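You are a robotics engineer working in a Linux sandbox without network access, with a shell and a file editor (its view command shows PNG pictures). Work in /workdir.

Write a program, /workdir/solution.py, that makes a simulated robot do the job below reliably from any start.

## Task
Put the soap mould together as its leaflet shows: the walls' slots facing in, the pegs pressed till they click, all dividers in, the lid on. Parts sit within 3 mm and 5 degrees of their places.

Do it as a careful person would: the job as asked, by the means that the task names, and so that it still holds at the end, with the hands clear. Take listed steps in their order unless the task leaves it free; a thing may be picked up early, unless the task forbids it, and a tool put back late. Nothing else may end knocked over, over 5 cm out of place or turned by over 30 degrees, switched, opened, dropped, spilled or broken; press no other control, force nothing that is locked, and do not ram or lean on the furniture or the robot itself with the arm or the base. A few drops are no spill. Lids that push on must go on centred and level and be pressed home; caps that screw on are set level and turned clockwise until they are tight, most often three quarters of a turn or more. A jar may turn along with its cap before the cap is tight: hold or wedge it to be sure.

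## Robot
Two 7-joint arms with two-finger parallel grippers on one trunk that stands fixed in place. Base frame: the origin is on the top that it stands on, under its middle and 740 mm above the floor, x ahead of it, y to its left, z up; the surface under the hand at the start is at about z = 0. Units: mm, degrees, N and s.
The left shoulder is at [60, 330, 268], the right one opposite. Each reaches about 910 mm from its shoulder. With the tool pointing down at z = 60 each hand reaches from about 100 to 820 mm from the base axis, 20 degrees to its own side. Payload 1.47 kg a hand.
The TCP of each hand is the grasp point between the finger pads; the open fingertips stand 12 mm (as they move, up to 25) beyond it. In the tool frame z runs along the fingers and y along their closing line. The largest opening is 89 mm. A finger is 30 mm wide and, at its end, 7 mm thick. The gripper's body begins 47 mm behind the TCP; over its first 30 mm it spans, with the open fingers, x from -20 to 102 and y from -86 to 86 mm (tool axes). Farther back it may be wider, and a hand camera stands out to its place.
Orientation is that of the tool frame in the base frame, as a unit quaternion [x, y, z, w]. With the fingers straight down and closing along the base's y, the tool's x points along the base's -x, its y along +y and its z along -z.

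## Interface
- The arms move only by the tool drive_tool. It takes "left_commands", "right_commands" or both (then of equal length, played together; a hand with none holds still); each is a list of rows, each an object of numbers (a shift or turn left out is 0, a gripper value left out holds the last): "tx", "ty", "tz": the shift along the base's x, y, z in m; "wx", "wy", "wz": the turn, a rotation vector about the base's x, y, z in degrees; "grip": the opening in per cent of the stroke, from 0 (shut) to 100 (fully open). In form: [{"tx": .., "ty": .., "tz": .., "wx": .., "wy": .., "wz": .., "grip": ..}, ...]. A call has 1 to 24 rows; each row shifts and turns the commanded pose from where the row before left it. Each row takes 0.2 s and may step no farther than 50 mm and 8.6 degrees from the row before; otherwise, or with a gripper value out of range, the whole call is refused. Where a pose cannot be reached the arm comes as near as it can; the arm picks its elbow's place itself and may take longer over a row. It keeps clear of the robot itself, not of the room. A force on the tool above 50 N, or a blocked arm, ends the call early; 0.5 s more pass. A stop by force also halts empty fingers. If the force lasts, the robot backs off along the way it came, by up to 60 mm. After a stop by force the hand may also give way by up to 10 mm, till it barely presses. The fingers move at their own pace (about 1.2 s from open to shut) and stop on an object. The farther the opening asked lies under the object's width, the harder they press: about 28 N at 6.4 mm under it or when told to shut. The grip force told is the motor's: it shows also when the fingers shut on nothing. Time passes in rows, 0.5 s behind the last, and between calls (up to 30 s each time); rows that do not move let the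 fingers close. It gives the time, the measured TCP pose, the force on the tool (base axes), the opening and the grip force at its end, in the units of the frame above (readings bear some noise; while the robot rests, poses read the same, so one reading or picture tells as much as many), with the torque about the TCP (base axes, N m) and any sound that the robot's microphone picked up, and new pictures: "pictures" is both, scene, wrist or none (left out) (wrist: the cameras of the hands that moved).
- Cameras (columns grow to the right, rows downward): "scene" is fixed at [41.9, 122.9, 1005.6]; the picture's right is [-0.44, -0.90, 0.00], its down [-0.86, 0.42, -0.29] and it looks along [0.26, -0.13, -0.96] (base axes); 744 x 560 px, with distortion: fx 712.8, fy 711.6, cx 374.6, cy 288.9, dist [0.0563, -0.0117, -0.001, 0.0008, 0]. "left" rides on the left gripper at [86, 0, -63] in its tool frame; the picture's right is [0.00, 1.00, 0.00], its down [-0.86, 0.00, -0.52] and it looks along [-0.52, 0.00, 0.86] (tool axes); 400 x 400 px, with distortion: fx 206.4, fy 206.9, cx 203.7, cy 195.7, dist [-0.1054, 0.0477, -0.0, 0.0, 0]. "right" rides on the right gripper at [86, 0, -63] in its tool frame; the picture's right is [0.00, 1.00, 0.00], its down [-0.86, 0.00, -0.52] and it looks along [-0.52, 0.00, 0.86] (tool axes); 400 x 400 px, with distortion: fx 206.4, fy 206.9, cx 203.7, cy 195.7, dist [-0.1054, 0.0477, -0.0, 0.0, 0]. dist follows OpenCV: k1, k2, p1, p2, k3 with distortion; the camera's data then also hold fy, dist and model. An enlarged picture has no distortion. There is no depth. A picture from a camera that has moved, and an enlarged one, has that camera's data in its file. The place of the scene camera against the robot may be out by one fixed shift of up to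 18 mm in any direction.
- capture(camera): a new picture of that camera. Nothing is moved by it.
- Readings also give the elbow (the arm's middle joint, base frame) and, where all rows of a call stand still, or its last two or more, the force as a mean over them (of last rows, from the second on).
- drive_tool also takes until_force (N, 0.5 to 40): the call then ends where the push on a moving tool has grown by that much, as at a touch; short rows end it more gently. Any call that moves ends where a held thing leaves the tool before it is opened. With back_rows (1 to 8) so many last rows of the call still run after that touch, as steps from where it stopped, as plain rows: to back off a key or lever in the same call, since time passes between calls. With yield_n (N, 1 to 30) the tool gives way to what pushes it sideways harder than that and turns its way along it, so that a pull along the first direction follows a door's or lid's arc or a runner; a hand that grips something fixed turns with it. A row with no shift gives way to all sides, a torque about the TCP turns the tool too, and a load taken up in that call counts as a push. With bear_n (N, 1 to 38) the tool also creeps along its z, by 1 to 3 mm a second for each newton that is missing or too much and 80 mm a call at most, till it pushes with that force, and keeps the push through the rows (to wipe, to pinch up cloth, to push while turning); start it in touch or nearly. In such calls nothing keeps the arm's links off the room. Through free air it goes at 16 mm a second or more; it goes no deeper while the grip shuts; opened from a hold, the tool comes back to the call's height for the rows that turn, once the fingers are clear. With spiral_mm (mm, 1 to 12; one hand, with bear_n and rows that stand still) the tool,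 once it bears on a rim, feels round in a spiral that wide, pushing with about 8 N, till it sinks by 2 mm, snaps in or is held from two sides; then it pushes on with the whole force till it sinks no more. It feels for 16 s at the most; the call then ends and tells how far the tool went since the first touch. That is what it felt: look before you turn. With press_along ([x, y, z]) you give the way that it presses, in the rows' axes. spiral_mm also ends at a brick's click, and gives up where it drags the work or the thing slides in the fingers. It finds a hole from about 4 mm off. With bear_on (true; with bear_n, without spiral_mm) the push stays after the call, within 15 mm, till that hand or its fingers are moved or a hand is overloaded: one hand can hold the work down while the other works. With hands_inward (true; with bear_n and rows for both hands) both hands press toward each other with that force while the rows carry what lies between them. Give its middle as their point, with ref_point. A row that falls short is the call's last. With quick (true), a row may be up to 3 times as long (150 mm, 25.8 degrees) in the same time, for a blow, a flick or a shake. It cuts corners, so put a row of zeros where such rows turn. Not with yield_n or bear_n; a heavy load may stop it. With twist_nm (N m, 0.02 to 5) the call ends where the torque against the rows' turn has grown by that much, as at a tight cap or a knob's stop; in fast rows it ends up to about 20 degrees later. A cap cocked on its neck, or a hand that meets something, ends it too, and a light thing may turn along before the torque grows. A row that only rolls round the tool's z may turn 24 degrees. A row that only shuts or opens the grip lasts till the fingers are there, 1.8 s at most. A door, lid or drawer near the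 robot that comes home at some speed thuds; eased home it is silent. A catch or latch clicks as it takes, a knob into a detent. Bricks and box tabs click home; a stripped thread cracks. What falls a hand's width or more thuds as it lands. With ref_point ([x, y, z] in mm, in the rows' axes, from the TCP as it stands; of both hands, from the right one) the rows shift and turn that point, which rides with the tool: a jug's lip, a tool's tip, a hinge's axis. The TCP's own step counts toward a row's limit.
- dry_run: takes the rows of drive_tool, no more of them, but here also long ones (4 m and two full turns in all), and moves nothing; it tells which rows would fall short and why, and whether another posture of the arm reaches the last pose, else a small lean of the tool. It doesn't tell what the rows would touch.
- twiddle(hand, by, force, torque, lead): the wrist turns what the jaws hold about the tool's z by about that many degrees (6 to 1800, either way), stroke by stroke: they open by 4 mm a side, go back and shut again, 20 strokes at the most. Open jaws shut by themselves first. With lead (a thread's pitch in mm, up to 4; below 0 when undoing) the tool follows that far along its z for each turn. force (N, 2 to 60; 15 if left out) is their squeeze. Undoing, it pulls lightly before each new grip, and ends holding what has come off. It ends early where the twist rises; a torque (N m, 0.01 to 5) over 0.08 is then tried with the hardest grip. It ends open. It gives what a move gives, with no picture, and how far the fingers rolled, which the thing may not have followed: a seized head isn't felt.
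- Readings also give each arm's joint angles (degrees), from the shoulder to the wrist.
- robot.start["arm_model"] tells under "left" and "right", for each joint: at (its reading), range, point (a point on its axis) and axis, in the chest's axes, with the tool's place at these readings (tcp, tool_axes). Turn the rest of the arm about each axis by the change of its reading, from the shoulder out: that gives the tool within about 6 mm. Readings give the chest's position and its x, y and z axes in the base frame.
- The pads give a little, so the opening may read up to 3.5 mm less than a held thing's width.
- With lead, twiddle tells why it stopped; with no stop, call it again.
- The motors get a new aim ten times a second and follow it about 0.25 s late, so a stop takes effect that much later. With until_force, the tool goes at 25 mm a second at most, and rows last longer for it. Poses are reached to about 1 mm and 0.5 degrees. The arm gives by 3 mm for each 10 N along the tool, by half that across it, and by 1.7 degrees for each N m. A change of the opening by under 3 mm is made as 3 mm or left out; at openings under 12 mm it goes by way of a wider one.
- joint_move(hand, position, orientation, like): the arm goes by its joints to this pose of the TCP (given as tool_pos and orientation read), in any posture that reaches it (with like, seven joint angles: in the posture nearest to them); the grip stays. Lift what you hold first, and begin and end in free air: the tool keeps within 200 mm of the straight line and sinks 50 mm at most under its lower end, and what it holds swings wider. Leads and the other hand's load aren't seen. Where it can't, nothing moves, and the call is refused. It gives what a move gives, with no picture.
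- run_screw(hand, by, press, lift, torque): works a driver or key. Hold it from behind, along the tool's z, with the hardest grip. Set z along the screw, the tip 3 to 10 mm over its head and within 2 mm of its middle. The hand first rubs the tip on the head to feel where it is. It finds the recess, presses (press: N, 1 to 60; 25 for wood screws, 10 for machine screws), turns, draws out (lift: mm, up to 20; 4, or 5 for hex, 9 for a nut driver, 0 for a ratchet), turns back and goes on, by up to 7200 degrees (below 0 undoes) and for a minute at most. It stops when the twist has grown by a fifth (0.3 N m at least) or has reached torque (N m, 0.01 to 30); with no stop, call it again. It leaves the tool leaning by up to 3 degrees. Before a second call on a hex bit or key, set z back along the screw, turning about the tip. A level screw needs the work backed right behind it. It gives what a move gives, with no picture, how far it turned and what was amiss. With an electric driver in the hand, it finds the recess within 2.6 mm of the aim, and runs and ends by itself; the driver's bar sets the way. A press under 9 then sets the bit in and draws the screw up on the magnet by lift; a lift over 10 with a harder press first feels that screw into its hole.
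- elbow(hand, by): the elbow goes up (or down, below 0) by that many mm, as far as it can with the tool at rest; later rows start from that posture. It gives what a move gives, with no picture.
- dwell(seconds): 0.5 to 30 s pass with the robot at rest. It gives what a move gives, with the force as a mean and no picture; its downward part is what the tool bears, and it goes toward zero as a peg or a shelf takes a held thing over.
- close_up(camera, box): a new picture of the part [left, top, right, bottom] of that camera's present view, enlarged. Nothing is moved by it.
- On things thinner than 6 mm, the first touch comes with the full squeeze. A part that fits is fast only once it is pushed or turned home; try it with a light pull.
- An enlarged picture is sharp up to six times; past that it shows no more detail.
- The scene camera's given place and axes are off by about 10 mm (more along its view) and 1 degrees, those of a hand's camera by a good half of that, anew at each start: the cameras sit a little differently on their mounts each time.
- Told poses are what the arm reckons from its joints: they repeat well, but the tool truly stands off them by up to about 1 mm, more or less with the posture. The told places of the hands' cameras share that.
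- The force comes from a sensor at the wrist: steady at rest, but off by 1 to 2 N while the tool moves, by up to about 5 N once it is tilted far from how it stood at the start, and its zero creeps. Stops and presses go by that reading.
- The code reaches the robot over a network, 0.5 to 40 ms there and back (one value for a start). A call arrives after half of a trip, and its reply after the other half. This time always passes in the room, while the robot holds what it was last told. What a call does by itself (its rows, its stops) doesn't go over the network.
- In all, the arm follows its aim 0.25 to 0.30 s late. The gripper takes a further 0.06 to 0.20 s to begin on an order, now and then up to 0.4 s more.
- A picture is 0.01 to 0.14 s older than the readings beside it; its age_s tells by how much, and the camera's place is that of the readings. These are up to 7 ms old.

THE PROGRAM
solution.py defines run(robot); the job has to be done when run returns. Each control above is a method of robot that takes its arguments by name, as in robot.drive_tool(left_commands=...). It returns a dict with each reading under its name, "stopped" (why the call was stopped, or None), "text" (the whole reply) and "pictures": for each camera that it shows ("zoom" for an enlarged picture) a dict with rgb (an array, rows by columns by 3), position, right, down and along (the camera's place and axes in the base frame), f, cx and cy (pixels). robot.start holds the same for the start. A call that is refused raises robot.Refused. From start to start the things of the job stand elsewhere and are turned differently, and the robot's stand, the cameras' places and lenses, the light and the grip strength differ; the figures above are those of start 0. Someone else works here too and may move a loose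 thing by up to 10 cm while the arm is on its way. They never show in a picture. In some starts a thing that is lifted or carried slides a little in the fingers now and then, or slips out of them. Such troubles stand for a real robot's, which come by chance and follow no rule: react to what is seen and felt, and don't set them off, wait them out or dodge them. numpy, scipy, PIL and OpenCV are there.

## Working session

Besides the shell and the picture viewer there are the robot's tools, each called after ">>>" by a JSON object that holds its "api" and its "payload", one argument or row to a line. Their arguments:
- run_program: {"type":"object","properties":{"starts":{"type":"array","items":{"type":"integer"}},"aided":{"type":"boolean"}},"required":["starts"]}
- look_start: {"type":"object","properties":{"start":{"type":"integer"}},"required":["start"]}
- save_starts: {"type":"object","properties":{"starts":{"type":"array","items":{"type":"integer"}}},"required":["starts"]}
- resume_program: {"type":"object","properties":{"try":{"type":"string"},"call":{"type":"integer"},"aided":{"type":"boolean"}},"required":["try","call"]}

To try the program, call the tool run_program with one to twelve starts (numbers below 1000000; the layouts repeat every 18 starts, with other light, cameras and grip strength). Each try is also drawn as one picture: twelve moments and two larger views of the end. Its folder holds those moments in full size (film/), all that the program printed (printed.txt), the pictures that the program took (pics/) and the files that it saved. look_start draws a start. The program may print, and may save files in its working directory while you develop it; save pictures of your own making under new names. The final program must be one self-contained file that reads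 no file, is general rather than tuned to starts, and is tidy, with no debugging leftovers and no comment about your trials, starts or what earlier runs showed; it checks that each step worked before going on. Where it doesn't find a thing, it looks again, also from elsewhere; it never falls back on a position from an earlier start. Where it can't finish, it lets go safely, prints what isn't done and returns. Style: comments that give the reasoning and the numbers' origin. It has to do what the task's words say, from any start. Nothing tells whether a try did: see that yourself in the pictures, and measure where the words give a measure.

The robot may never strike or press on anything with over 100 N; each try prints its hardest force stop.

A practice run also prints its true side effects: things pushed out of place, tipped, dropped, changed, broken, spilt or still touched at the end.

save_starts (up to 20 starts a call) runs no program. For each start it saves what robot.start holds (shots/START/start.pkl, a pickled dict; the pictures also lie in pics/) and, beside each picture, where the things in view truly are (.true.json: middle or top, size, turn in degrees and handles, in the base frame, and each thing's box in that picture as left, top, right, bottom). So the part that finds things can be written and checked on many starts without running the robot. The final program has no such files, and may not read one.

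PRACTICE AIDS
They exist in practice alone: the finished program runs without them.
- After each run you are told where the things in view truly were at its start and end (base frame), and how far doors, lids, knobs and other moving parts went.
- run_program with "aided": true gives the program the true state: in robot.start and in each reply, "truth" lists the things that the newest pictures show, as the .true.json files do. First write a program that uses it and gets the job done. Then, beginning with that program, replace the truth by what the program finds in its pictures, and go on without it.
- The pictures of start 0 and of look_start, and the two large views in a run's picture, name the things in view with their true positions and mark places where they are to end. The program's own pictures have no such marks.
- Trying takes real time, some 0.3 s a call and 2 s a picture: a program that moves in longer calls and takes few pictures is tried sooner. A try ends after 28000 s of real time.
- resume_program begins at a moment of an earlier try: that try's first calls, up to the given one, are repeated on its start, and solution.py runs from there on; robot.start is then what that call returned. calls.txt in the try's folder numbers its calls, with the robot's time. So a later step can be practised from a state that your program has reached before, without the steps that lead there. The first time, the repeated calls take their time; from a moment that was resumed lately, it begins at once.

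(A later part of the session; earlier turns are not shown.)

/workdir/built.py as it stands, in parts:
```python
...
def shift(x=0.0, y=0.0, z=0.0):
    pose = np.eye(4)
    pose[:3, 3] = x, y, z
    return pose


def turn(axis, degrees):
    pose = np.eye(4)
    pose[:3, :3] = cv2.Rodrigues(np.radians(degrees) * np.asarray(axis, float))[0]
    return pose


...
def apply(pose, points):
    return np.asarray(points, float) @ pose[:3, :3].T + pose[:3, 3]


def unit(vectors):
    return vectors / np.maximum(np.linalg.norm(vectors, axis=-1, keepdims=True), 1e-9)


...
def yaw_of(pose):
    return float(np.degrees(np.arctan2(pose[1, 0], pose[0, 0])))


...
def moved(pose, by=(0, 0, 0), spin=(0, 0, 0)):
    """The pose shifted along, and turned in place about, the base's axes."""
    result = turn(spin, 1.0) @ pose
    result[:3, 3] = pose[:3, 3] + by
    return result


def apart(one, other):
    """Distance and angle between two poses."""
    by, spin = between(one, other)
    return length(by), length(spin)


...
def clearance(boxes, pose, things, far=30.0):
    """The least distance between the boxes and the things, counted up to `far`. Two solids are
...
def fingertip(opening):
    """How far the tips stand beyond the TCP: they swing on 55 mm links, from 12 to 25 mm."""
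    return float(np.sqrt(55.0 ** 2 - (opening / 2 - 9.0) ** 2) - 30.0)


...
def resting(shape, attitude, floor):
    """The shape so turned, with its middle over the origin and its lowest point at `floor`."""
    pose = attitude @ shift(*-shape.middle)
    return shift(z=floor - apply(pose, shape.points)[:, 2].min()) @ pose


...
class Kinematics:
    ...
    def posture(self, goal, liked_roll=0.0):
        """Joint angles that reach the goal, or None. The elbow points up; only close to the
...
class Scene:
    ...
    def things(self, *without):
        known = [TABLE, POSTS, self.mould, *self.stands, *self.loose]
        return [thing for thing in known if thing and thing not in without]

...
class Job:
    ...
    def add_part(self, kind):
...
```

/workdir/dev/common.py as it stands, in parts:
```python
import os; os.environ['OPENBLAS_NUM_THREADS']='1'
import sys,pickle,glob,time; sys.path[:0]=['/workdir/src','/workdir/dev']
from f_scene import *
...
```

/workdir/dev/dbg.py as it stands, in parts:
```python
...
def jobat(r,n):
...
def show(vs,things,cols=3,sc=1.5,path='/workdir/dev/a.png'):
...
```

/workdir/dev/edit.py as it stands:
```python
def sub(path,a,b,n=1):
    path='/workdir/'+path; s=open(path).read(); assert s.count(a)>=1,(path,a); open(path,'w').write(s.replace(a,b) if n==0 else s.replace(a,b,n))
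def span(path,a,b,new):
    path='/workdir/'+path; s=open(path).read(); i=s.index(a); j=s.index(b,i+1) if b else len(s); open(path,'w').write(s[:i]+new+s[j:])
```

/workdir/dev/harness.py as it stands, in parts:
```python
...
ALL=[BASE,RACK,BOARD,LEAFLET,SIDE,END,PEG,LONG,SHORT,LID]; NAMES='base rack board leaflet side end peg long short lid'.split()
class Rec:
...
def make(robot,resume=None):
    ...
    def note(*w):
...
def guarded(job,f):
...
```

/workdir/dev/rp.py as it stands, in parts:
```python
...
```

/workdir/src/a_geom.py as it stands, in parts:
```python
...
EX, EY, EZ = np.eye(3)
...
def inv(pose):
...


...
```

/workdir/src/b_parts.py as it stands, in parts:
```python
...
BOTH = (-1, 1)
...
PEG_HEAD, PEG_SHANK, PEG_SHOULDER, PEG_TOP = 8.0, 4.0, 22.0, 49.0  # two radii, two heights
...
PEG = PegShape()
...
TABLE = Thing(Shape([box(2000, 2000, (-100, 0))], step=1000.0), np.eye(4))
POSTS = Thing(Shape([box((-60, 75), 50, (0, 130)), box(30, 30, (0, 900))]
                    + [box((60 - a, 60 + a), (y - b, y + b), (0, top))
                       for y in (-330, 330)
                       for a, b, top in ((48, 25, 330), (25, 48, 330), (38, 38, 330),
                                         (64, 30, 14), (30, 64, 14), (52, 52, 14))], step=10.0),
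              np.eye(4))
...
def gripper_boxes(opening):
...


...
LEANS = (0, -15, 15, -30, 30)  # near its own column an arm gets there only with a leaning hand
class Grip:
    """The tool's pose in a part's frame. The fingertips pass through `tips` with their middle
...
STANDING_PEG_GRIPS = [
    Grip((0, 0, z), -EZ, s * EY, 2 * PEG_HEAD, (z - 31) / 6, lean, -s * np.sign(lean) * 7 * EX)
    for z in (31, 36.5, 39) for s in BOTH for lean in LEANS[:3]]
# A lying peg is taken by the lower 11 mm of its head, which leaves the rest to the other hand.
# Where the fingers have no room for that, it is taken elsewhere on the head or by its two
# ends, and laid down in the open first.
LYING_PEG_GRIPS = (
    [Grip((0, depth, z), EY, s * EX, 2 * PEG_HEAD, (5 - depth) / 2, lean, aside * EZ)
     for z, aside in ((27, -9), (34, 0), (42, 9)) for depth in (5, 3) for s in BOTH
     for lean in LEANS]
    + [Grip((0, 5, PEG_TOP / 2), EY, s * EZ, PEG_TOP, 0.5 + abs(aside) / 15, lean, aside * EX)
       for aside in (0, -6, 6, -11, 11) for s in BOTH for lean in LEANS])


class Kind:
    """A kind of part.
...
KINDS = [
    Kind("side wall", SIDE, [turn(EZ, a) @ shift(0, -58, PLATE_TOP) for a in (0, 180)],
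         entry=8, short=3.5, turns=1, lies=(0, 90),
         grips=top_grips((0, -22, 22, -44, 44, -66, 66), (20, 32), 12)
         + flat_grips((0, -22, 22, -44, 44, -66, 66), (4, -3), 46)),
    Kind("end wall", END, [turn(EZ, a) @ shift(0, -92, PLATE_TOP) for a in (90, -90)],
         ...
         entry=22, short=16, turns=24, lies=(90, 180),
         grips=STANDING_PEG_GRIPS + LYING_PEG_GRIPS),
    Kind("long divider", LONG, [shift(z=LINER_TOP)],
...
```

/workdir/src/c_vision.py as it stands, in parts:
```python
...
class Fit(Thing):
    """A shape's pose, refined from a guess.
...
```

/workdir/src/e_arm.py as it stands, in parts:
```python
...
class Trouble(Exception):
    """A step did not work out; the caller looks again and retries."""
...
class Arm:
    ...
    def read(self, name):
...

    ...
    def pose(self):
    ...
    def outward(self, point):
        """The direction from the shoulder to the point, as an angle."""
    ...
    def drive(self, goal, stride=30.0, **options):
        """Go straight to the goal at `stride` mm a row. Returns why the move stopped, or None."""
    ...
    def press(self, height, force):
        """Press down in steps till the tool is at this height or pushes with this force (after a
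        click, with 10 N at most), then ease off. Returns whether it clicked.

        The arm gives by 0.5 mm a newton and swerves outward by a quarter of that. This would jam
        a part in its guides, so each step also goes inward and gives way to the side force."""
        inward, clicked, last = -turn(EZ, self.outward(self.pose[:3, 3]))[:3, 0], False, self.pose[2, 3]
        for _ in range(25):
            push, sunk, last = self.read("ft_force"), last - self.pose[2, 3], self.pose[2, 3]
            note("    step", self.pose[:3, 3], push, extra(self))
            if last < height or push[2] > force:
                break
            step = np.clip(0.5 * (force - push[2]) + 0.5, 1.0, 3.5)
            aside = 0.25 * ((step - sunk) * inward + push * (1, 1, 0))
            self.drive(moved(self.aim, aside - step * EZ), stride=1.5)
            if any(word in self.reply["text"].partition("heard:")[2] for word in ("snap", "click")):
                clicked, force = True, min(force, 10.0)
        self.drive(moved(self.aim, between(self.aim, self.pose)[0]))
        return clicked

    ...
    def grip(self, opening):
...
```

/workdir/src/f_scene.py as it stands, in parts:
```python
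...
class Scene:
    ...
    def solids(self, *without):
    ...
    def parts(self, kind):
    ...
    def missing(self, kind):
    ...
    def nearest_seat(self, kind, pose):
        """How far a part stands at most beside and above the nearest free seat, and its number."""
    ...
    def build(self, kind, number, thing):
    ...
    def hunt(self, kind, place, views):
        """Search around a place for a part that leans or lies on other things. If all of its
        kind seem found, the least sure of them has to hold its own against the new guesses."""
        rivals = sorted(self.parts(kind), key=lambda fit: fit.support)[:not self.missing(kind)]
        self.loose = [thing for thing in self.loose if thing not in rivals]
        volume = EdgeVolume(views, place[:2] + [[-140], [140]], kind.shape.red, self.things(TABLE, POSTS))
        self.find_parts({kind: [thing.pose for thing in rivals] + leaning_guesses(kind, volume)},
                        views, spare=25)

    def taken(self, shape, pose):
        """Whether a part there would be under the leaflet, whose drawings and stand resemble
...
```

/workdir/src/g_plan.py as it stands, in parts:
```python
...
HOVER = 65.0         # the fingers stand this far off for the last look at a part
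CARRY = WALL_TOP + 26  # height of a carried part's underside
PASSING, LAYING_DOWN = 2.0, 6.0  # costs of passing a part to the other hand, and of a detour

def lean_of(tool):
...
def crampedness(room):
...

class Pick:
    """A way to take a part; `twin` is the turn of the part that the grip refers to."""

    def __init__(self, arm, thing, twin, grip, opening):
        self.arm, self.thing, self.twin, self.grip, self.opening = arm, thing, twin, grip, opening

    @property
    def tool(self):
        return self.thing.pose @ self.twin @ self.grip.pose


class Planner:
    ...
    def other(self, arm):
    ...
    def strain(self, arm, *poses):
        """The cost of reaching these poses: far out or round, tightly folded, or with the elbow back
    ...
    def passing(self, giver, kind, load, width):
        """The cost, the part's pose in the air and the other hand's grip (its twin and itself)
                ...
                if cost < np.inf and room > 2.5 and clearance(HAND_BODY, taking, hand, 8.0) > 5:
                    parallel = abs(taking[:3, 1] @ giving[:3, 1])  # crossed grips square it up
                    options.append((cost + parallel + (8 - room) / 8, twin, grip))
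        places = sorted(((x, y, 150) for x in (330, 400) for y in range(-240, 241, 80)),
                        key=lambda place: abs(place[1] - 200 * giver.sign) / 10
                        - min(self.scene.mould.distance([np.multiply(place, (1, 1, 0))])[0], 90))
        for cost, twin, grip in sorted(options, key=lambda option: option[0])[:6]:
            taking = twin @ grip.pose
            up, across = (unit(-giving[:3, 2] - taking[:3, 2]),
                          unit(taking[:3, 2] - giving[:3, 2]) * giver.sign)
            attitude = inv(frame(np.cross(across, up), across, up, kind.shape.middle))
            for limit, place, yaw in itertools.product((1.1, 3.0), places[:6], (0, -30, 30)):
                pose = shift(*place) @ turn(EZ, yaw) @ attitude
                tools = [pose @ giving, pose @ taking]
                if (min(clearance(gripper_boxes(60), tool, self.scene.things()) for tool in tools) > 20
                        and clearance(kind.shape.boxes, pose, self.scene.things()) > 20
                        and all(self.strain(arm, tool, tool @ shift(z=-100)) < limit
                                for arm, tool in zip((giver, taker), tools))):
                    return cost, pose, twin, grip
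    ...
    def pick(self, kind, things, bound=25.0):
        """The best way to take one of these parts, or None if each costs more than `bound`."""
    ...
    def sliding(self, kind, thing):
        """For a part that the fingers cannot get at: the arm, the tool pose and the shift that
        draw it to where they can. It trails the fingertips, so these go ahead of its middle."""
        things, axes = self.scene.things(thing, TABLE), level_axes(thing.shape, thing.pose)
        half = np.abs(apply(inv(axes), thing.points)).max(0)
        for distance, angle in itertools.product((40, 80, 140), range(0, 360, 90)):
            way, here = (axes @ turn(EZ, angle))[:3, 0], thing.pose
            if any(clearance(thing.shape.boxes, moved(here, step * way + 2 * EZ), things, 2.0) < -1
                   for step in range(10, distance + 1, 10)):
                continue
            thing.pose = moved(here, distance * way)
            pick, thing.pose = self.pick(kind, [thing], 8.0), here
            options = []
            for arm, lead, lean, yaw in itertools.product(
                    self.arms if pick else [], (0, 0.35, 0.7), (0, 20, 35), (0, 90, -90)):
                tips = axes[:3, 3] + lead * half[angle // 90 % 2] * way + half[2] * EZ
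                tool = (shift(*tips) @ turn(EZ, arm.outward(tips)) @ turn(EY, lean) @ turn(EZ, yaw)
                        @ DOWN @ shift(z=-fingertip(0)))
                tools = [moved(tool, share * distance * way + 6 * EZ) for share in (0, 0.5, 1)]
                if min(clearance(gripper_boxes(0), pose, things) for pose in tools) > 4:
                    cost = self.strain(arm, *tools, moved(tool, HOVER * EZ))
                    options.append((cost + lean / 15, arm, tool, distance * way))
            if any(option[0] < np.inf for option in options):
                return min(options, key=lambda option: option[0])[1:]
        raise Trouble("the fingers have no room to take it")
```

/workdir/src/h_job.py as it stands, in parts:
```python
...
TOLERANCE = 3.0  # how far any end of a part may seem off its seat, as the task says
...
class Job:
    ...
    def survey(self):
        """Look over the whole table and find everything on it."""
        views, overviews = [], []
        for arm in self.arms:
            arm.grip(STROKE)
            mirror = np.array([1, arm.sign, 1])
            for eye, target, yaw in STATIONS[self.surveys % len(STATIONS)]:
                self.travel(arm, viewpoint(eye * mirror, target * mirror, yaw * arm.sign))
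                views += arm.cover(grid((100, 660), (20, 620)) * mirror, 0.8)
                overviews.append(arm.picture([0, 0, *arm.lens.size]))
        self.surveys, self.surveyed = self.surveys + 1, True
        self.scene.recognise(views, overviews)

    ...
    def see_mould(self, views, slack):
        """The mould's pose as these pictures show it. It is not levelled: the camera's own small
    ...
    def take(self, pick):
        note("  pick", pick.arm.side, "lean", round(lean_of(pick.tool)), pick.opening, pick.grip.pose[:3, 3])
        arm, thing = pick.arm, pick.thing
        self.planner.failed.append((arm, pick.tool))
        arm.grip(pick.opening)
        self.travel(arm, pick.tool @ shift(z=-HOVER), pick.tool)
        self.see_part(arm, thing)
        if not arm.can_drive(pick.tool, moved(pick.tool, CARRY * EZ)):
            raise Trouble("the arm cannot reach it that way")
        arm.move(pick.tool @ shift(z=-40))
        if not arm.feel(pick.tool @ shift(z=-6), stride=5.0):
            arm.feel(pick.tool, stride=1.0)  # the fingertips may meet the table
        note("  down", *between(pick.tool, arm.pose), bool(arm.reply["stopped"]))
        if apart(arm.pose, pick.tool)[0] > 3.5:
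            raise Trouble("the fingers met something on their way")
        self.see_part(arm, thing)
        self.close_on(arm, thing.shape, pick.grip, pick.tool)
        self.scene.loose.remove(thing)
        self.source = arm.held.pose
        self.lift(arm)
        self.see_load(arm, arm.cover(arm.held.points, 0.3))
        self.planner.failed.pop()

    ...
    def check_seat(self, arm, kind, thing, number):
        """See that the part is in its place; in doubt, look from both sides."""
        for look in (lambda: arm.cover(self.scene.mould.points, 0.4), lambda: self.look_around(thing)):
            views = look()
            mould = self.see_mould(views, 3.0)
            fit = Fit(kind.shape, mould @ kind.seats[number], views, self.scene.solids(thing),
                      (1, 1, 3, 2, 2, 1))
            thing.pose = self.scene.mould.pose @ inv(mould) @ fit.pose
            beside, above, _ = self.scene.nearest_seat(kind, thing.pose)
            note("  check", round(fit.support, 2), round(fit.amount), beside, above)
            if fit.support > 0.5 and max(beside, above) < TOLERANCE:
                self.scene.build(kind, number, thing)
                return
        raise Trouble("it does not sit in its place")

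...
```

```bash
cd /workdir; for s in left right; do python dev/rp.py 020_start64 $s 491 500 j | cut -c1-150 | tail -n $([ $s = left ] && echo 10 || echo 1);  python dev/rp.py 020_start64 $s 564 569 j | cut -c1-150| tail -n $([ $s = left ] && echo 10 || echo 1); done; grep -E "^#(493|499|567) " runs/020_start64/replies.txt | grep -oE "left_(wrist_torque|orientation): \[[^]]*\]"; cd dev; python -c "
from dbg import *
j=jobat('020_start64',499); print(j.scene.mould.pose); print(inv(j.scene.mould.pose)@j.arms[0].pose)
j=jobat('020_start64',567); print(inv(j.scene.mould.pose)@j.arms[0].pose)"
```

```text
#491 d [] 538.9 [186.0, 178.1, 113.7] F [0.3, 0.1, 0.3] o 0.0 [46.3, -35.3, -0.6, 166.3, 4.5, 63.1, -165.8] []
#492 d [] 539.6 [177.7, 181.5, 99.1] F [0.4, 0.1, 0.1] o 0.0 [47.1, -38.8, 0.5, 171.1, 4.8, 59.0, -164.6] []
#493 d [('until_force', 3.5)] 541.5 [177.7, 182.1, 85.0] F [0.4, 0.0, 0.7] o 0.0 [47.2, -36.1, 0.3, 172.3, 4.9, 55.1, -164.9] ['stopped in row 7 (left
#494 d [] 542.6 [178.6, 181.4, 84.6] F [1.2, 0.1, 6.2] o 0.0 [47.2, -36.0, 0.3, 172.4, 4.9, 54.7, -164.9] []
#495 d [] 543.8 [180.4, 180.2, 83.5] F [1.6, -0.9, 12.7] o 0.0 [47.2, -35.7, 0.3, 172.5, 4.9, 53.9, -165.0] []
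#496 d [] 544.9 [180.9, 179.8, 83.1] F [0.1, 0.0, 20.7] o 0.0 [47.2, -35.6, 0.2, 172.5, 4.9, 53.6, -165.0] []
#497 d [] 546.0 [181.2, 179.1, 82.8] F [-0.6, 2.6, 28.2] o 0.0 [47.3, -35.5, 0.3, 172.6, 4.9, 53.4, -164.8] []
#498 d [] 547.2 [181.4, 179.2, 82.5] F [-2.4, 1.9, 35.7] o 0.0 [47.3, -35.7, 0.1, 172.8, 4.9, 53.1, -165.1] []
#499 d [] 548.3 [181.3, 179.4, 82.0] F [-4.7, 3.5, 45.4] o 0.0 [47.3, -35.8, 0.1, 173.0, 4.9, 52.9, -165.0] []
#500 d [] 549.0 [181.5, 179.8, 82.9] F [0.3, 0.5, 2.5] o 0.0 [47.3, -34.4, 0.0, 171.9, 4.7, 53.9, -165.0] []
#564 d [] 614.7 [178.1, 180.2, 98.7] F [0.7, 0.3, 0.1] o 0.0 [48.7, -37.8, -1.0, 170.7, 3.7, 58.8, -163.5] []
#565 d [('until_force', 3.5)] 616.7 [178.4, 179.8, 83.4] F [0.5, 0.0, 0.6] o 0.0 [48.9, -34.9, -1.2, 172.0, 3.8, 54.5, -163.8] ['stopped in row 8 (lef
#566 d [] 617.8 [178.7, 179.3, 83.2] F [0.9, 0.9, 7.3] o 0.0 [49.0, -34.8, -1.2, 172.1, 3.8, 54.1, -163.7] []
#567 d [] 619.0 [179.9, 178.8, 82.9] F [1.0, -0.7, 13.7] o 0.0 [48.9, -34.9, -1.3, 172.2, 3.8, 53.6, -163.8] []
#568 d [] 620.1 [179.7, 179.6, 78.4] F [0.9, -0.8, 13.0] o 0.0 [48.9, -34.1, -1.3, 172.6, 3.8, 52.5, -163.9] ['heard: snap']
#569 d [] 620.9 [179.0, 179.8, 78.5] F [0.6, 0.2, 1.7] o 0.0 [49.0, -33.5, -1.4, 172.2, 3.8, 52.9, -163.9] []
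#500 d [] 549.0 [379.9, -599.6, 330.1] F [0.3, -0.5, -0.6] o 29.9 [-37.4, -11.7, -2.5, 112.5, -0.4, 79.3, -40.0] []
#569 d [] 620.9 [380.0, -599.9, 330.1] F [0.6, -0.1, -0.5] o 88.6 [-38.7, -11.8, -1.3, 112.7, -0.1, 79.0, -39.9] []
left_orientation: [0.251, 0.962, 0.026, -0.101]
left_wrist_torque: [-0.01, 0.08, 0.03]
left_orientation: [0.25, 0.964, 0.019, -0.091]
left_wrist_torque: [-0.05, -0.02, 0.04]
left_orientation: [0.251, 0.963, 0.024, -0.097]
left_wrist_torque: [-0.03, 0.0, 0.02]
[[ -0.87  -0.49   0.   288.9 ]
 [  0.49  -0.87   0.   148.94]
 [  0.     0.     1.     0.  ]
 [  0.     0.     0.     1.  ]]
[[  0.98   0.01   0.18 108.72]
 [  0.    -1.     0.01  26.15]
 [  0.18  -0.01  -0.98  82.  ]
 [  0.     0.     0.     1.  ]]
[[  0.98   0.     0.2  110.44]
 [  0.    -1.     0.    26.38]
 [  0.2   -0.    -0.98  82.9 ]
 [  0.     0.     0.     1.  ]]
```

```bash
cd /workdir/dev; python - <<'E'
from edit import *
sub('src/b_parts.py','''       for aside in (0, -6, 6, -11, 11) for s in BOTH for lean in LEANS])
''','''       for aside in (0, -6, 6, -11, 11) for s in BOTH for lean in LEANS])
# A peg that has come to stand on its head is taken by the same 11 mm, past its shank.
UPENDED_PEG_GRIPS = [Grip((0, 0, 33 - abs(lean) / 5), EZ, EY, 2 * PEG_HEAD, 0, lean) for lean in LEANS[:3]]
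''')
sub('src/b_parts.py','grips=STANDING_PEG_GRIPS + LYING_PEG_GRIPS),','grips=STANDING_PEG_GRIPS + LYING_PEG_GRIPS + UPENDED_PEG_GRIPS),')
sub('src/g_plan.py','''            up, across = (unit(-giving[:3, 2] - taking[:3, 2]),
                          unit(taking[:3, 2] - giving[:3, 2]) * giver.sign)
''','''            up = unit(1e-6 * giving[:3, 0] - giving[:3, 2] - taking[:3, 2])  # hands in line: camera up
            across = unit(taking[:3, 2] - giving[:3, 2]) * giver.sign
''')
sub('src/f_scene.py','''                        views, spare=25)
''','''                        views, spare=25)
        self.loose += rivals[:self.missing(kind)]
''')
sub('src/g_plan.py','''PASSING, LAYING_DOWN = 2.0''','''KEEP_OFF = 25.0      # the robot brings a hand no nearer than this to its own columns
PASSING, LAYING_DOWN = 2.0''')
sub('src/g_plan.py','''            for arm in self.arms:
                total = cost + crampedness(room)''','''            if clearance(gripper_boxes(opening), tool, [POSTS]) < KEEP_OFF:
                continue
            for arm in self.arms:
                total = cost + crampedness(room)''')
sub('src/g_plan.py','''                if min(clearance(gripper_boxes(0), pose, things) for pose in tools) > 4:
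''','''                if all(clearance(gripper_boxes(0), pose, things) > 4
                       and clearance(gripper_boxes(0), pose, [POSTS]) > 0.7 * KEEP_OFF for pose in tools):
''')
sub('src/h_job.py','''            raise Trouble("the arm cannot reach it that way")''','''            arm.refused.append(pick.tool)
            raise Trouble("the arm cannot reach it that way")''')
sub('src/h_job.py','''        if apart(arm.pose, pick.tool)[0] > 3.5:
            raise Trouble("the fingers met''','''        # With its elbow bent to the stop, the arm stays up to 5 mm short without any touch.
        if apart(arm.pose, pick.tool)[0] > (3.5 if arm.reply["stopped"] else 6.0):
            raise Trouble("the fingers met''')
span('src/e_arm.py','''        The arm gives by 0.5 mm a newton''','''            self.drive(moved(self.aim, aside''','''        The arm gives by 0.5 mm a newton and swerves outward by a quarter of that. This would jam
        a part in its guides, so each step also goes inward, gives way to the side force and
        makes up for half of the drift."""
        start = self.pose[:3, 3]
        inward, clicked, last = -turn(EZ, self.outward(start))[:3, 0], False, start[2]
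        for _ in range(25):
            push, sunk, last = self.read("ft_force"), last - self.pose[2, 3], self.pose[2, 3]
            note("    step", self.pose[:3, 3], push, extra(self))
            if last < height or push[2] > force:
                break
            step = np.clip(0.5 * (force - push[2]) + 0.5, 1.0, 3.5)
            aside = (0.25 * ((step - sunk) * inward + push) + 0.5 * (start - self.pose[:3, 3])) * (1, 1, 0)
''')
span('src/h_job.py','''            views = look()
            mould = self.see_mould''','''        raise Trouble("it does not sit in its place")''','''            with contextlib.suppress(Trouble):
                views = look()
                mould = self.see_mould(views, 3.0)
                fit = Fit(kind.shape, mould @ kind.seats[number], views, self.scene.solids(thing),
                          (1, 1, 3, 2, 2, 1))
                thing.pose = self.scene.mould.pose @ inv(mould) @ fit.pose
                beside, above, _ = self.scene.nearest_seat(kind, thing.pose)
                note("  check", round(fit.support, 2), round(fit.amount), beside, above)
                if fit.support > 0.5 and max(beside, above) < TOLERANCE:
                    self.scene.build(kind, number, thing)
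                    return
''')
E
cat evalplan.py | head -60; cat > t31.py <<'E'
from dbg import *
import builtins; builtins.note=print
K=KINDS[2]
for r,n in (('020_start23',832),('020_start70',527)):
    job=jobat(r,n); P=job.planner
    for t in job.scene.parts(K):
        t0=time.time(); p=P.pick(K,[t]); print(r,t.middle,time.time()-t0)
        if p:
            print(p.arm.side,lean_of(p.tool),p.opening,p.grip.pose[:3,3],p.tool[:3,3]); c,pose,tw,g=P.passing(p.arm,K,inv(p.grip.pose),p.grip.width); print(c)
            if pose is not None: print(pose@p.grip.pose, pose@tw@g.pose, p.arm.model.posture(pose@p.grip.pose),P.other(p.arm).model.posture(pose@tw@g.pose),sep='\n')
        else:
            try: s=P.sliding(K,t); print(s[0].side,s[1],s[2])
            except Trouble as e: print(e)
E
python t31.py
```

```text
from common import *
from g_plan import *
for f in sorted(glob.glob('/workdir/runs/007*/cal.pkl'))[int(sys.argv[1])::int(sys.argv[2])]:
    n=int(f[23:25]); c=f.replace('cal.pkl','scene.pkl'); ALL=[BASE,RACK,BOARD,LEAFLET,SIDE,END,PEG,LONG,SHORT,LID]
    sc=Scene()
    if not os.path.exists(c):
        D=pickle.load(open(f,'rb')); sc.mould=Thing(BASE,D['base'])
        sc.recognise([v for s,vs in D['survey'] for v in vs])
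        t=[t for t in D['truth'] if 'leaflet' in t['name']][0]
        print(n,'leaflet',sc.stands[2].middle-t['centre'],round(sc.stands[2].support,2),len(sc.loose))
        sc.stands[2].pose=shift(*t['centre'][:2])@turn(EZ,t['yaw'])@shift(0,-94,0)@turn(EX,-35)
        pickle.dump([(ALL.index(t.shape),t.pose) for t in [sc.mould]+sc.stands+sc.loose],open(c,'wb'))
    T=[Thing(ALL[k],p) for k,p in pickle.load(open(c,'rb'))]; sc.mould=T[0]; sc.stands=T[1:4]; sc.loose=T[4:]
    rd=dict(pickle.load(open(f'shots/{n%18}/start.pkl','rb'))); arms=[Arm(None,s,rd) for s in ('left','right')]
    P=Planner(sc,arms); out=[]; t0=time.time()
    for kind in KINDS:
        for _ in kind.seats:
            p=P.pick(kind,[t for t in sc.loose if t.shape is kind.shape])
            if p is None: out.append(kind.name[:3]+' NONE'); continue
            out.append(f"{kind.name[:3]}:{p.arm.side[0]}{p.sequel[0].upper()}{p.cost:.1f}"+(f"/{lean_of(p.tool):.0f}" if lean_of(p.tool)>8 else '')+('E' if p.grip.width==49 else ''))
            sc.loose.remove(p.thing); sc.set_built(sc.built+[(kind,sc.free_seats(kind)[0])])
    print(n%18,' '.join(out),round(time.time()-t0),flush=True)
  plan 3.6
020_start23 [ 279.18 -152.32   25.38] 1.1697676181793213
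right 0.8378988265309033 30.0 [0.   0.   8.01] [ 279.3  -152.11   41.86]
5.166239713852413
[[   0.      1.      0.    330.  ]
 [   0.      0.      1.   -256.49]
 [   1.      0.      0.    150.  ]
 [   0.      0.      0.      1.  ]]
[[   1.     -0.      0.    330.  ]
 [   0.      0.     -1.   -203.01]
 [   0.      1.      0.    150.  ]
 [   0.      0.      0.      1.  ]]
[ -34.42   17.38    0.    146.67   56.61   98.93 -166.73]
[ 48.89  25.85   0.   131.3  136.58  72.99 -74.54]
  plan 25.0
020_start70 [ 153.36 -375.33    8.1 ] 1.4799010753631592
  plan 8.0
  plan 8.0
  plan 8.0
  plan 8.0
  plan 8.0
  plan 8.0
  plan 4.1
right [[   0.79   -0.54   -0.29  164.44]
 [  -0.51   -0.84    0.18 -396.52]
 [  -0.34    0.     -0.94   39.18]
 [   0.      0.      0.      1.  ]] [  33.29 -135.99    0.  ]
```

```bash
cd /workdir/dev; cat > t29.py <<'E'
from dbg import *
job=jobat('020_start70',527)
vs=views('020_start70',521,533)
print(len(vs),[v.n for v in vs])
for t in job.scene.stands+job.scene.loose: print(NAMES[ALL.index(t.shape)],t.middle,yaw_of(t.pose),t.pose[:3,2])
show(vs,[t for t in job.scene.loose if t.shape is PEG]+[POSTS],cols=3,sc=1.0)
E
python t29.py
```

```text
12 [522, 522, 522, 522, 522, 522, 522, 522, 522, 525, 527, 532]
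leaflet [632.48  58.61 131.04] -91.09277700518619 [ 0.57 -0.01  0.82]
rack [361.78 375.19   9.14] -76.96945930222674 [-0.  0.  1.]
board [ 375.13 -230.56   17.33] -90.15304649421411 [0. 0. 1.]
lid [ 480.74 -354.13   25.01] -97.88223507529771 [ 0.01 -0.1   0.99]
long [350.05 372.83  25.25] -76.86916099686825 [0.01 0.01 1.  ]
short [391.54 382.84  24.85] 103.21941971705033 [-0.04 -0.01  1.  ]
short [431.71 391.81  25.58] 103.27064756741777 [ 0. -0.  1.]
short [472.83 401.41  24.72] -76.8366269546418 [-0.  0.  1.]
peg [ 153.36 -375.33    8.1 ] -166.24544477552212 [-0.24  0.97 -0.01]
```

View /workdir/dev/a.png

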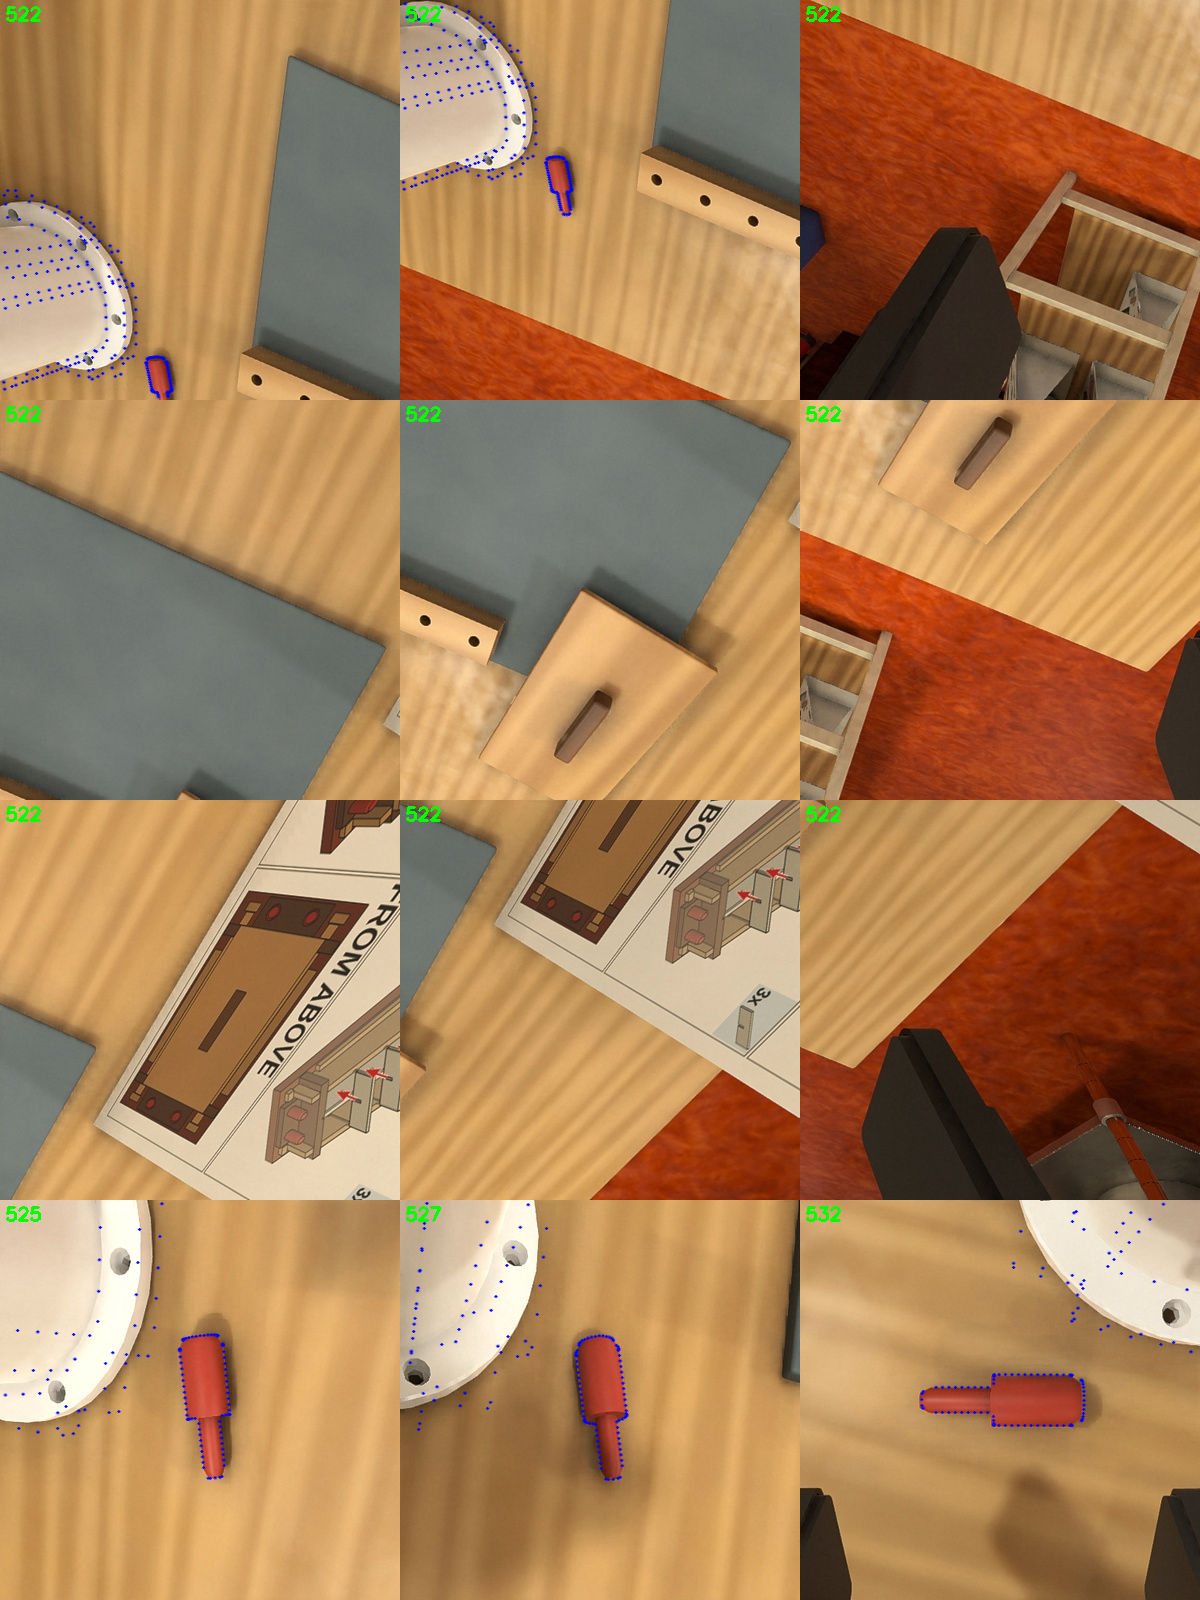

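```bash
cd /workdir/dev; cat > t32.py <<'E'
from dbg import *
from scipy.optimize import differential_evolution
D=[d for d in pickle.load(open('/workdir/runs/021_start0/dry.pkl','rb')) if d[1][1]==-330 and ('in reach' in d[3] or "body" in d[3] or 'another' in d[3])]
ok=np.array(['in reach' in d[3] or 'another' in d[3] for d in D]); T=np.array([d[2] for d in D]); O=np.array([d[0] for d in D])
def dist(p): # p (n,3) tool
    w=np.einsum('nij,nj->ni',T[:,:3,:3],np.broadcast_to(p,(len(T),3)))+T[:,:3,3]; return np.hypot(w[:,0]-60,w[:,1]+330)
def margin(v):
    fy=v[2]+v[3]*O/2
    f=np.minimum(*[dist(np.column_stack([0*O,s*fy,v[1]+0*O])) for s in (1,-1)])-v[0]
    return np.min([f,dist(np.array([0,0,v[5]]))-v[4],dist(np.array([v[7],0,v[8]]))-v[6]],0)
def loss(v):
    m=margin(v); return np.log1p(np.exp(-np.where(ok,m,-m)/1.0)).clip(0,6).sum()
for seed in (0,1):
    r=differential_evolution(loss,[(50,130),(-60,25),(0,50),(0,1),(50,150),(-160,20),(50,130),(60,110),(-120,-47)],seed=seed,maxiter=300,popsize=15)
    m=margin(r.x); print(r.x,r.fun,((m>0)!=ok).sum(),len(ok),(~ok).sum())
tip=np.array([fingertip(o) for o in O]); dt=dist(np.column_stack([0*O,0*O,tip]))
for o in (0,30,63):
    for l in (0,15,30,45):
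        s=(O==o)&(np.abs([lean_of(t)-l for t in T])<1)
        print(o,l,'ok',np.sort(dt[s&ok])[:5].round(),'fail',np.sort(dt[s&~ok]).round())
E
python t32.py
```

```text
[  89.5    20.47    0.97    1.    150.   -133.27   95.02   86.68  -99.58] 41.93397656842879 15 458 48
[  89.5    20.47    0.97    1.    150.   -133.27   95.02   86.68  -99.58] 41.93397861641793 15 458 48
0 0 ok [] fail []
0 15 ok [117. 131. 132. 132. 139.] fail [143.]
0 30 ok [88. 89. 91. 94. 96.] fail [ 80.  82.  83.  87. 103. 117.]
0 45 ok [86. 88. 88. 92. 94.] fail [77. 78.]
30 0 ok [183. 186. 187. 187. 188.] fail []
30 15 ok [118. 119. 124. 124. 125.] fail [133. 143. 162.]
30 30 ok [ 93.  96.  99.  99. 102.] fail [ 87.  88.  88.  90.  91.  93.  93. 101. 102. 105. 111.]
30 45 ok [88. 89. 95. 96. 98.] fail [ 86.  88.  89.  89.  89.  91.  92.  94.  94.  95.  96. 100.]
63 0 ok [] fail []
63 15 ok [124. 127. 130. 135. 142.] fail []
63 30 ok [108. 116. 116. 117. 117.] fail [ 95.  97.  98. 113. 129.]
63 45 ok [ 89. 102. 108. 126. 127.] fail [ 87.  87.  90.  93. 101. 101. 102. 110.]
```

```bash
cd /workdir/dev; grep -n "SHANK_GRIPS\|by its shank" ../src/b_parts.py; python - <<'E'
from edit import *
s=open('/workdir/src/b_parts.py').read()
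if 'by its shank' not in s:
    sub('src/b_parts.py','''it is taken elsewhere on the head or by its two
# ends, and laid down in the open first.''','''it is taken elsewhere on the head, by its shank or by
# its two ends, and if need be laid down in the open first.''')
    sub('src/b_parts.py','''    + [Grip((0, 5, PEG_TOP / 2)''','''    + [Grip((0, 4.5, 9), EY, s * EX, 2 * PEG_SHANK, 3, lean, aside * EZ)
       for aside in (-9, 0) for s in BOTH for lean in LEANS + (-45, 45)]
    + [Grip((0, 5, PEG_TOP / 2)''')
E
python t31.py | tail -n 14; cat > t33.py <<'E'
from dbg import *
import builtins
K=KINDS[2]; job=jobat('020_start70',527); P=job.planner; t=job.scene.parts(K)[0]; rng=np.random.default_rng(int(sys.argv[1]))
last=[]; builtins.note=lambda *w:last.append(w)
n=0
while n<25:
    r,az,yaw=rng.uniform(85,160),rng.uniform(-80,80),rng.uniform(0,360)
    t.pose=shift(60,-330)@turn(EZ,az)@shift(r)@turn(EZ,yaw)@resting(PEG,turn(EY,90),0)
    if clearance(PEG.boxes,t.pose,job.scene.things(t,TABLE))<5: continue
    n+=1; t0=time.time(); p=P.pick(K,[t])
    print(round(r),round(az),round(yaw),last[-1][1],p and (p.arm.side,round(lean_of(p.tool)),p.grip.width),round(time.time()-t0,1),flush=True)
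E
(python t33.py 0 & python t33.py 1; wait) | sort -n
```

```text
[ 48.89  25.85   0.   131.3  136.58  72.99 -74.54]
  plan 25.0
020_start70 [ 153.36 -375.33    8.1 ] 1.5007708072662354
  plan 8.0
  plan 8.0
  plan 8.0
  plan 8.0
  plan 8.0
  plan 8.0
  plan 4.1
right [[   0.79   -0.54   -0.29  164.44]
 [  -0.51   -0.84    0.18 -396.52]
 [  -0.34    0.     -0.94   39.18]
 [   0.      0.      0.      1.  ]] [  33.29 -135.99    0.  ]
90 23 307 25.0 None 1.7
91 53 283 25.0 None 1.7
94 27 233 25.0 None 1.6
96 51 246 25.0 None 1.6
98 58 195 25.0 None 1.6
99 -67 308 25.0 None 1.4
100 -38 270 25.0 None 1.5
100 71 131 25.0 None 1.6
101 22 290 25.0 None 1.6
103 43 76 25.0 None 1.6
103 60 21 17.1 ('right', 15, 16.0) 1.5
106 -2 353 16.9 ('right', 15, 16.0) 1.7
106 -54 349 17.8 ('right', 15, 16.0) 1.5
106 -79 232 25.0 None 1.3
107 -12 10 16.9 ('right', 15, 16.0) 1.7
110 -56 162 14.5 ('right', 15, 8.0) 1.4
110 46 109 25.0 None 1.8
112 11 116 25.0 None 1.7
115 -48 33 16.4 ('right', 15, 16.0) 1.4
117 19 358 13.1 ('right', 30, 16.0) 1.9
118 73 180 12.1 ('right', 15, 16.0) 1.6
119 -59 145 15.0 ('right', 15, 8.0) 1.5
121 62 336 12.8 ('right', 21, 16.0) 1.9
123 2 271 12.1 ('right', 15, 8.0) 2.2
123 72 52 12.4 ('right', 21, 16.0) 2.4
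124 -61 224 13.3 ('right', 15, 8.0) 1.7
129 -32 242 9.9 ('right', 15, 16.0) 1.9
129 -38 302 11.7 ('right', 15, 49.0) 2.2
130 -26 141 12.0 ('right', 15, 16.0) 2.1
130 37 196 11.5 ('right', 15, 16.0) 1.9
131 -19 359 8.6 ('right', 15, 16.0) 1.6
133 -37 15 8.7 ('right', 15, 16.0) 1.9
137 -18 49 9.9 ('right', 15, 16.0) 3.0
139 4 112 11.3 ('right', 30, 49.0) 2.6
139 54 101 9.3 ('right', 15, 16.0) 2.7
143 18 330 8.0 ('right', 15, 16.0) 1.8
144 -49 289 8.6 ('right', 15, 16.0) 2.7
145 -43 19 8.1 ('right', 15, 16.0) 1.5
147 -15 198 10.5 ('right', 15, 16.0) 2.2
147 62 238 8.5 ('right', 15, 16.0) 2.9
149 -75 263 8.4 ('right', 15, 16.0) 3.3
150 60 170 10.4 ('right', 15, 16.0) 2.1
152 -12 212 9.3 ('right', 15, 16.0) 1.9
152 -44 224 8.5 ('right', 15, 16.0) 3.0
155 51 1 7.1 ('right', 15, 16.0) 1.8
156 -30 152 9.3 ('right', 15, 16.0) 4.2
156 -6 273 13.0 ('right', 15, 16.0) 1.9
157 -56 174 10.3 ('right', 15, 16.0) 1.9
157 36 195 9.8 ('right', 15, 16.0) 2.7
159 30 234 8.6 ('right', 15, 16.0) 3.7
```

```bash
cd /workdir/dev; python - <<'E'
s=open('t32.py').read()
s=s[:s.index('def margin')]+'''
def margin(v):
    fy=O/2
    f=np.minimum(*[dist(np.column_stack([0*O,s*fy,v[1]+0*O])) for s in (1,-1)])-v[0]
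    return np.array([f,dist(np.array([0,0,v[3]]))-v[2],dist(np.array([86,0,v[5]]))-v[4]])
def loss(v):
    m=margin(v).min(0); return (np.log1p(np.exp(-np.where(ok,m,-m)/2.0))*np.where(ok,1,2)).clip(0,20).sum()
for seed in (0,1):
    r=differential_evolution(loss,[(50,130),(-60,30),(50,260),(-330,20),(50,130),(-120,-47)],seed=seed,maxiter=300,popsize=15)
    M=margin(r.x); m=M.min(0); print(r.x,r.fun,((m>0)!=ok).sum(),len(ok),(~ok).sum())
for k in np.flatnonzero((m>0)!=ok): print(ok[k],O[k],M[:,k].round(),round(lean_of(T[k])),round(T[k,2,3]))
'''
open('t32b.py','w').write(s)
E
python t32b.py
```

```text
[  96.56   11.24  149.45 -125.64   95.11  -96.22] 50.131287257407976 19 458 48
[  96.53   11.27  150.52 -128.2    95.1   -96.22] 50.13513203229115 19 458 48
False 30 [  0.  19. 131.] 30 60
True 30 [-2.  6. 48.] 30 53
True 30 [ -3.  27. 127.] 45 24
False 30 [ 4. 13. 79.] 30 34
False 30 [66. 29.  1.] 15 41
True 30 [ -1.  54. 122.] 45 36
True 30 [ -3.  -3. 119.] 30 53
False 30 [ 3. 17.  6.] 30 55
False 63 [ 4. 26. 72.] 30 25
True 63 [31. 34. -0.] 30 26
True 63 [-5. 20. 15.] 45 50
True 0 [ -1.  38. 131.] 45 48
True 0 [-5. 21.  8.] 45 32
True 0 [ -2.  11. 105.] 30 34
False 0 [24. 24.  1.] 30 36
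True 0 [-3. -2. 16.] 30 48
True 0 [19. 34. -1.] 30 47
True 0 [54. 18. -0.] 15 51
True 0 [-1. 15. 38.] 45 56
```

```bash
cd /workdir/dev; python - <<'E'
from edit import *
sub('src/g_plan.py','''KEEP_OFF = 25.0      # the robot brings a hand no nearer than this to its own columns
''','')
sub('src/g_plan.py','''class Pick:''','''def shyness(tool, opening):
    """The cost of coming near the robot's columns. To within 4 mm, dry_run lets the finger pads
    and the camera come to 96 mm of their axes, and the gripper's body to 150 mm."""
    points = apply(tool, [(0, -opening / 2, 11), (0, opening / 2, 11), (86, 0, -96), (0, 0, -126)])
    distances = np.linalg.norm(points[:, None, :2] - [(60, -330), (60, 330), (20, 0)], axis=2)
    spare = (distances.min(1) - (96, 96, 96, 150)).min()
    return max(5 - spare, 0) if spare > -4 else np.inf


class Pick:''')
sub('src/g_plan.py','''            if clearance(gripper_boxes(opening), tool, [POSTS]) < KEEP_OFF:
                continue
            for arm in self.arms:
                total = cost + crampedness(room) + sum(''','''            for arm in self.arms:
                total = cost + crampedness(room) + shyness(tool, opening) + sum(''')
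sub('src/g_plan.py','''                if all(clearance(gripper_boxes(0), pose, things) > 4
                       and clearance(gripper_boxes(0), pose, [POSTS]) > 0.7 * KEEP_OFF for pose in tools):
                    cost = self.strain(arm, *tools, moved(tool, HOVER * EZ))''','''                if min(clearance(gripper_boxes(0), pose, things) for pose in tools) > 4:
                    cost = shyness(tool, 0) + self.strain(arm, *tools, moved(tool, HOVER * EZ))''')
sub('src/b_parts.py','''[Grip((0, 4.5, 9), EY, s * EX, 2 * PEG_SHANK, 3, lean, aside * EZ)
       for aside in (-9, 0) for s in BOTH for lean in LEANS + (-45, 45)]''','''[Grip((0, depth, 9), EY, s * EX, 2 * PEG_SHANK, 3 + (5 - depth) / 2, lean, -9 * EZ)
       for depth in (5, 2) for s in BOTH for lean in LEANS]''')
E
python t31.py | tail -n 14; (python t33.py 0 & python t33.py 1; wait) | sort -n | head -30
```

```text
  plan 13.8
020_start70 [ 153.36 -375.33    8.1 ] 1.7421822547912598
right 29.99088672443878 14.0 [  0.   -22.77   0.  ] [ 170.18 -396.2    28.1 ]
3.6362006363388906
[[   0.35   -0.87   -0.35  346.71]
 [  -0.61   -0.5     0.61 -188.95]
 [  -0.71    0.     -0.71  148.78]
 [   0.      0.      0.      1.  ]]
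[[  -0.87   -0.35    0.35  318.87]
 [  -0.5     0.61   -0.61 -140.72]
 [   0.     -0.71   -0.71  172.27]
 [   0.      0.      0.      1.  ]]
[  0.59  -5.73   0.   143.04  39.97  73.49  38.02]
[ 63.21   4.67   0.   146.47   7.67 -16.24 -95.09]
90 23 307 25.0 None 1.4
91 53 283 24.4 ('right', 30, 49.0) 1.5
94 27 233 14.3 ('right', 30, 8.0) 1.5
96 51 246 14.2 ('right', 30, 8.0) 1.4
98 58 195 15.4 ('right', 30, 8.0) 1.4
99 -67 308 24.5 ('right', 21, 16.0) 1.2
100 -38 270 12.0 ('right', 30, 49.0) 1.5
100 71 131 15.4 ('right', 30, 8.0) 1.5
101 22 290 18.5 ('right', 30, 49.0) 1.8
103 43 76 14.1 ('right', 30, 49.0) 1.8
103 60 21 14.1 ('right', 30, 16.0) 1.4
106 -2 353 16.9 ('right', 15, 16.0) 1.5
106 -54 349 13.2 ('right', 30, 16.0) 1.3
106 -79 232 14.6 ('right', 30, 8.0) 1.3
107 -12 10 13.2 ('right', 30, 16.0) 1.5
110 -56 162 14.5 ('right', 30, 8.0) 1.4
110 46 109 11.9 ('right', 30, 49.0) 1.9
112 11 116 12.6 ('right', 30, 49.0) 1.8
115 -48 33 12.6 ('right', 21, 16.0) 1.5
117 19 358 13.1 ('right', 30, 16.0) 1.7
118 73 180 12.1 ('right', 15, 16.0) 1.4
119 -59 145 14.1 ('right', 30, 8.0) 2.1
121 62 336 12.8 ('right', 21, 16.0) 1.8
123 2 271 11.0 ('right', 15, 8.0) 2.3
123 72 52 11.5 ('right', 30, 49.0) 3.4
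124 -61 224 12.0 ('right', 30, 49.0) 2.4
129 -32 242 9.9 ('right', 15, 16.0) 2.5
129 -38 302 9.9 ('right', 15, 16.0) 2.4
130 -26 141 10.8 ('right', 15, 8.0) 2.5
130 37 196 11.5 ('right', 15, 16.0) 2.1
```

```bash
cd /workdir/dev; python - <<'E'
from edit import *
s=open('/workdir/src/g_plan.py').read()
if 'table ends' not in s:
    sub('src/g_plan.py','''            if any(clearance(thing.shape.boxes, moved(here, step''','''            if abs((thing.middle + distance * way - self.scene.stands[0].middle)[1]) > 500:
                continue  # the table ends 600 mm to either side of the leaflet
            if any(clearance(thing.shape.boxes, moved(here, step''')
E
cd ..; cat > dev/resume.sh <<'E'
#!/bin/bash
# resume.sh RUN CALL KINDINDEX : solution.py that adds one part of that kind
cat > /workdir/solution.py <<F
import sys; sys.path[:0]=['/workdir/dev','/workdir/src']
import harness
def run(robot):
    harness.h_job.PATIENCE=${4:-6}
    job=harness.make(robot,resume=('$1',$2)); harness.guarded(job,lambda:job.add_part(harness.KINDS[$3]))
F
E
chmod +x dev/resume.sh; dev/lr 020_start70 505 527; dev/resume.sh 020_start70 522 2
```

```text
#523 515s survey 33 20 lid0.72(481,-354,25) long0.77(350,373,25) short0.83(392,383,25) short0.81(432,392,26) short0.79(473,401,25) peg0.73(154,-376,9)
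#523 515s peg
#527 541s   inspect 0.85 [ 153.36 -375.33    8.1 ] [-0.66  0.35 -0.67] 90.7
#527 541s   pick right lean 30 63.0 [ -6.   -17.77  24.5 ]
```

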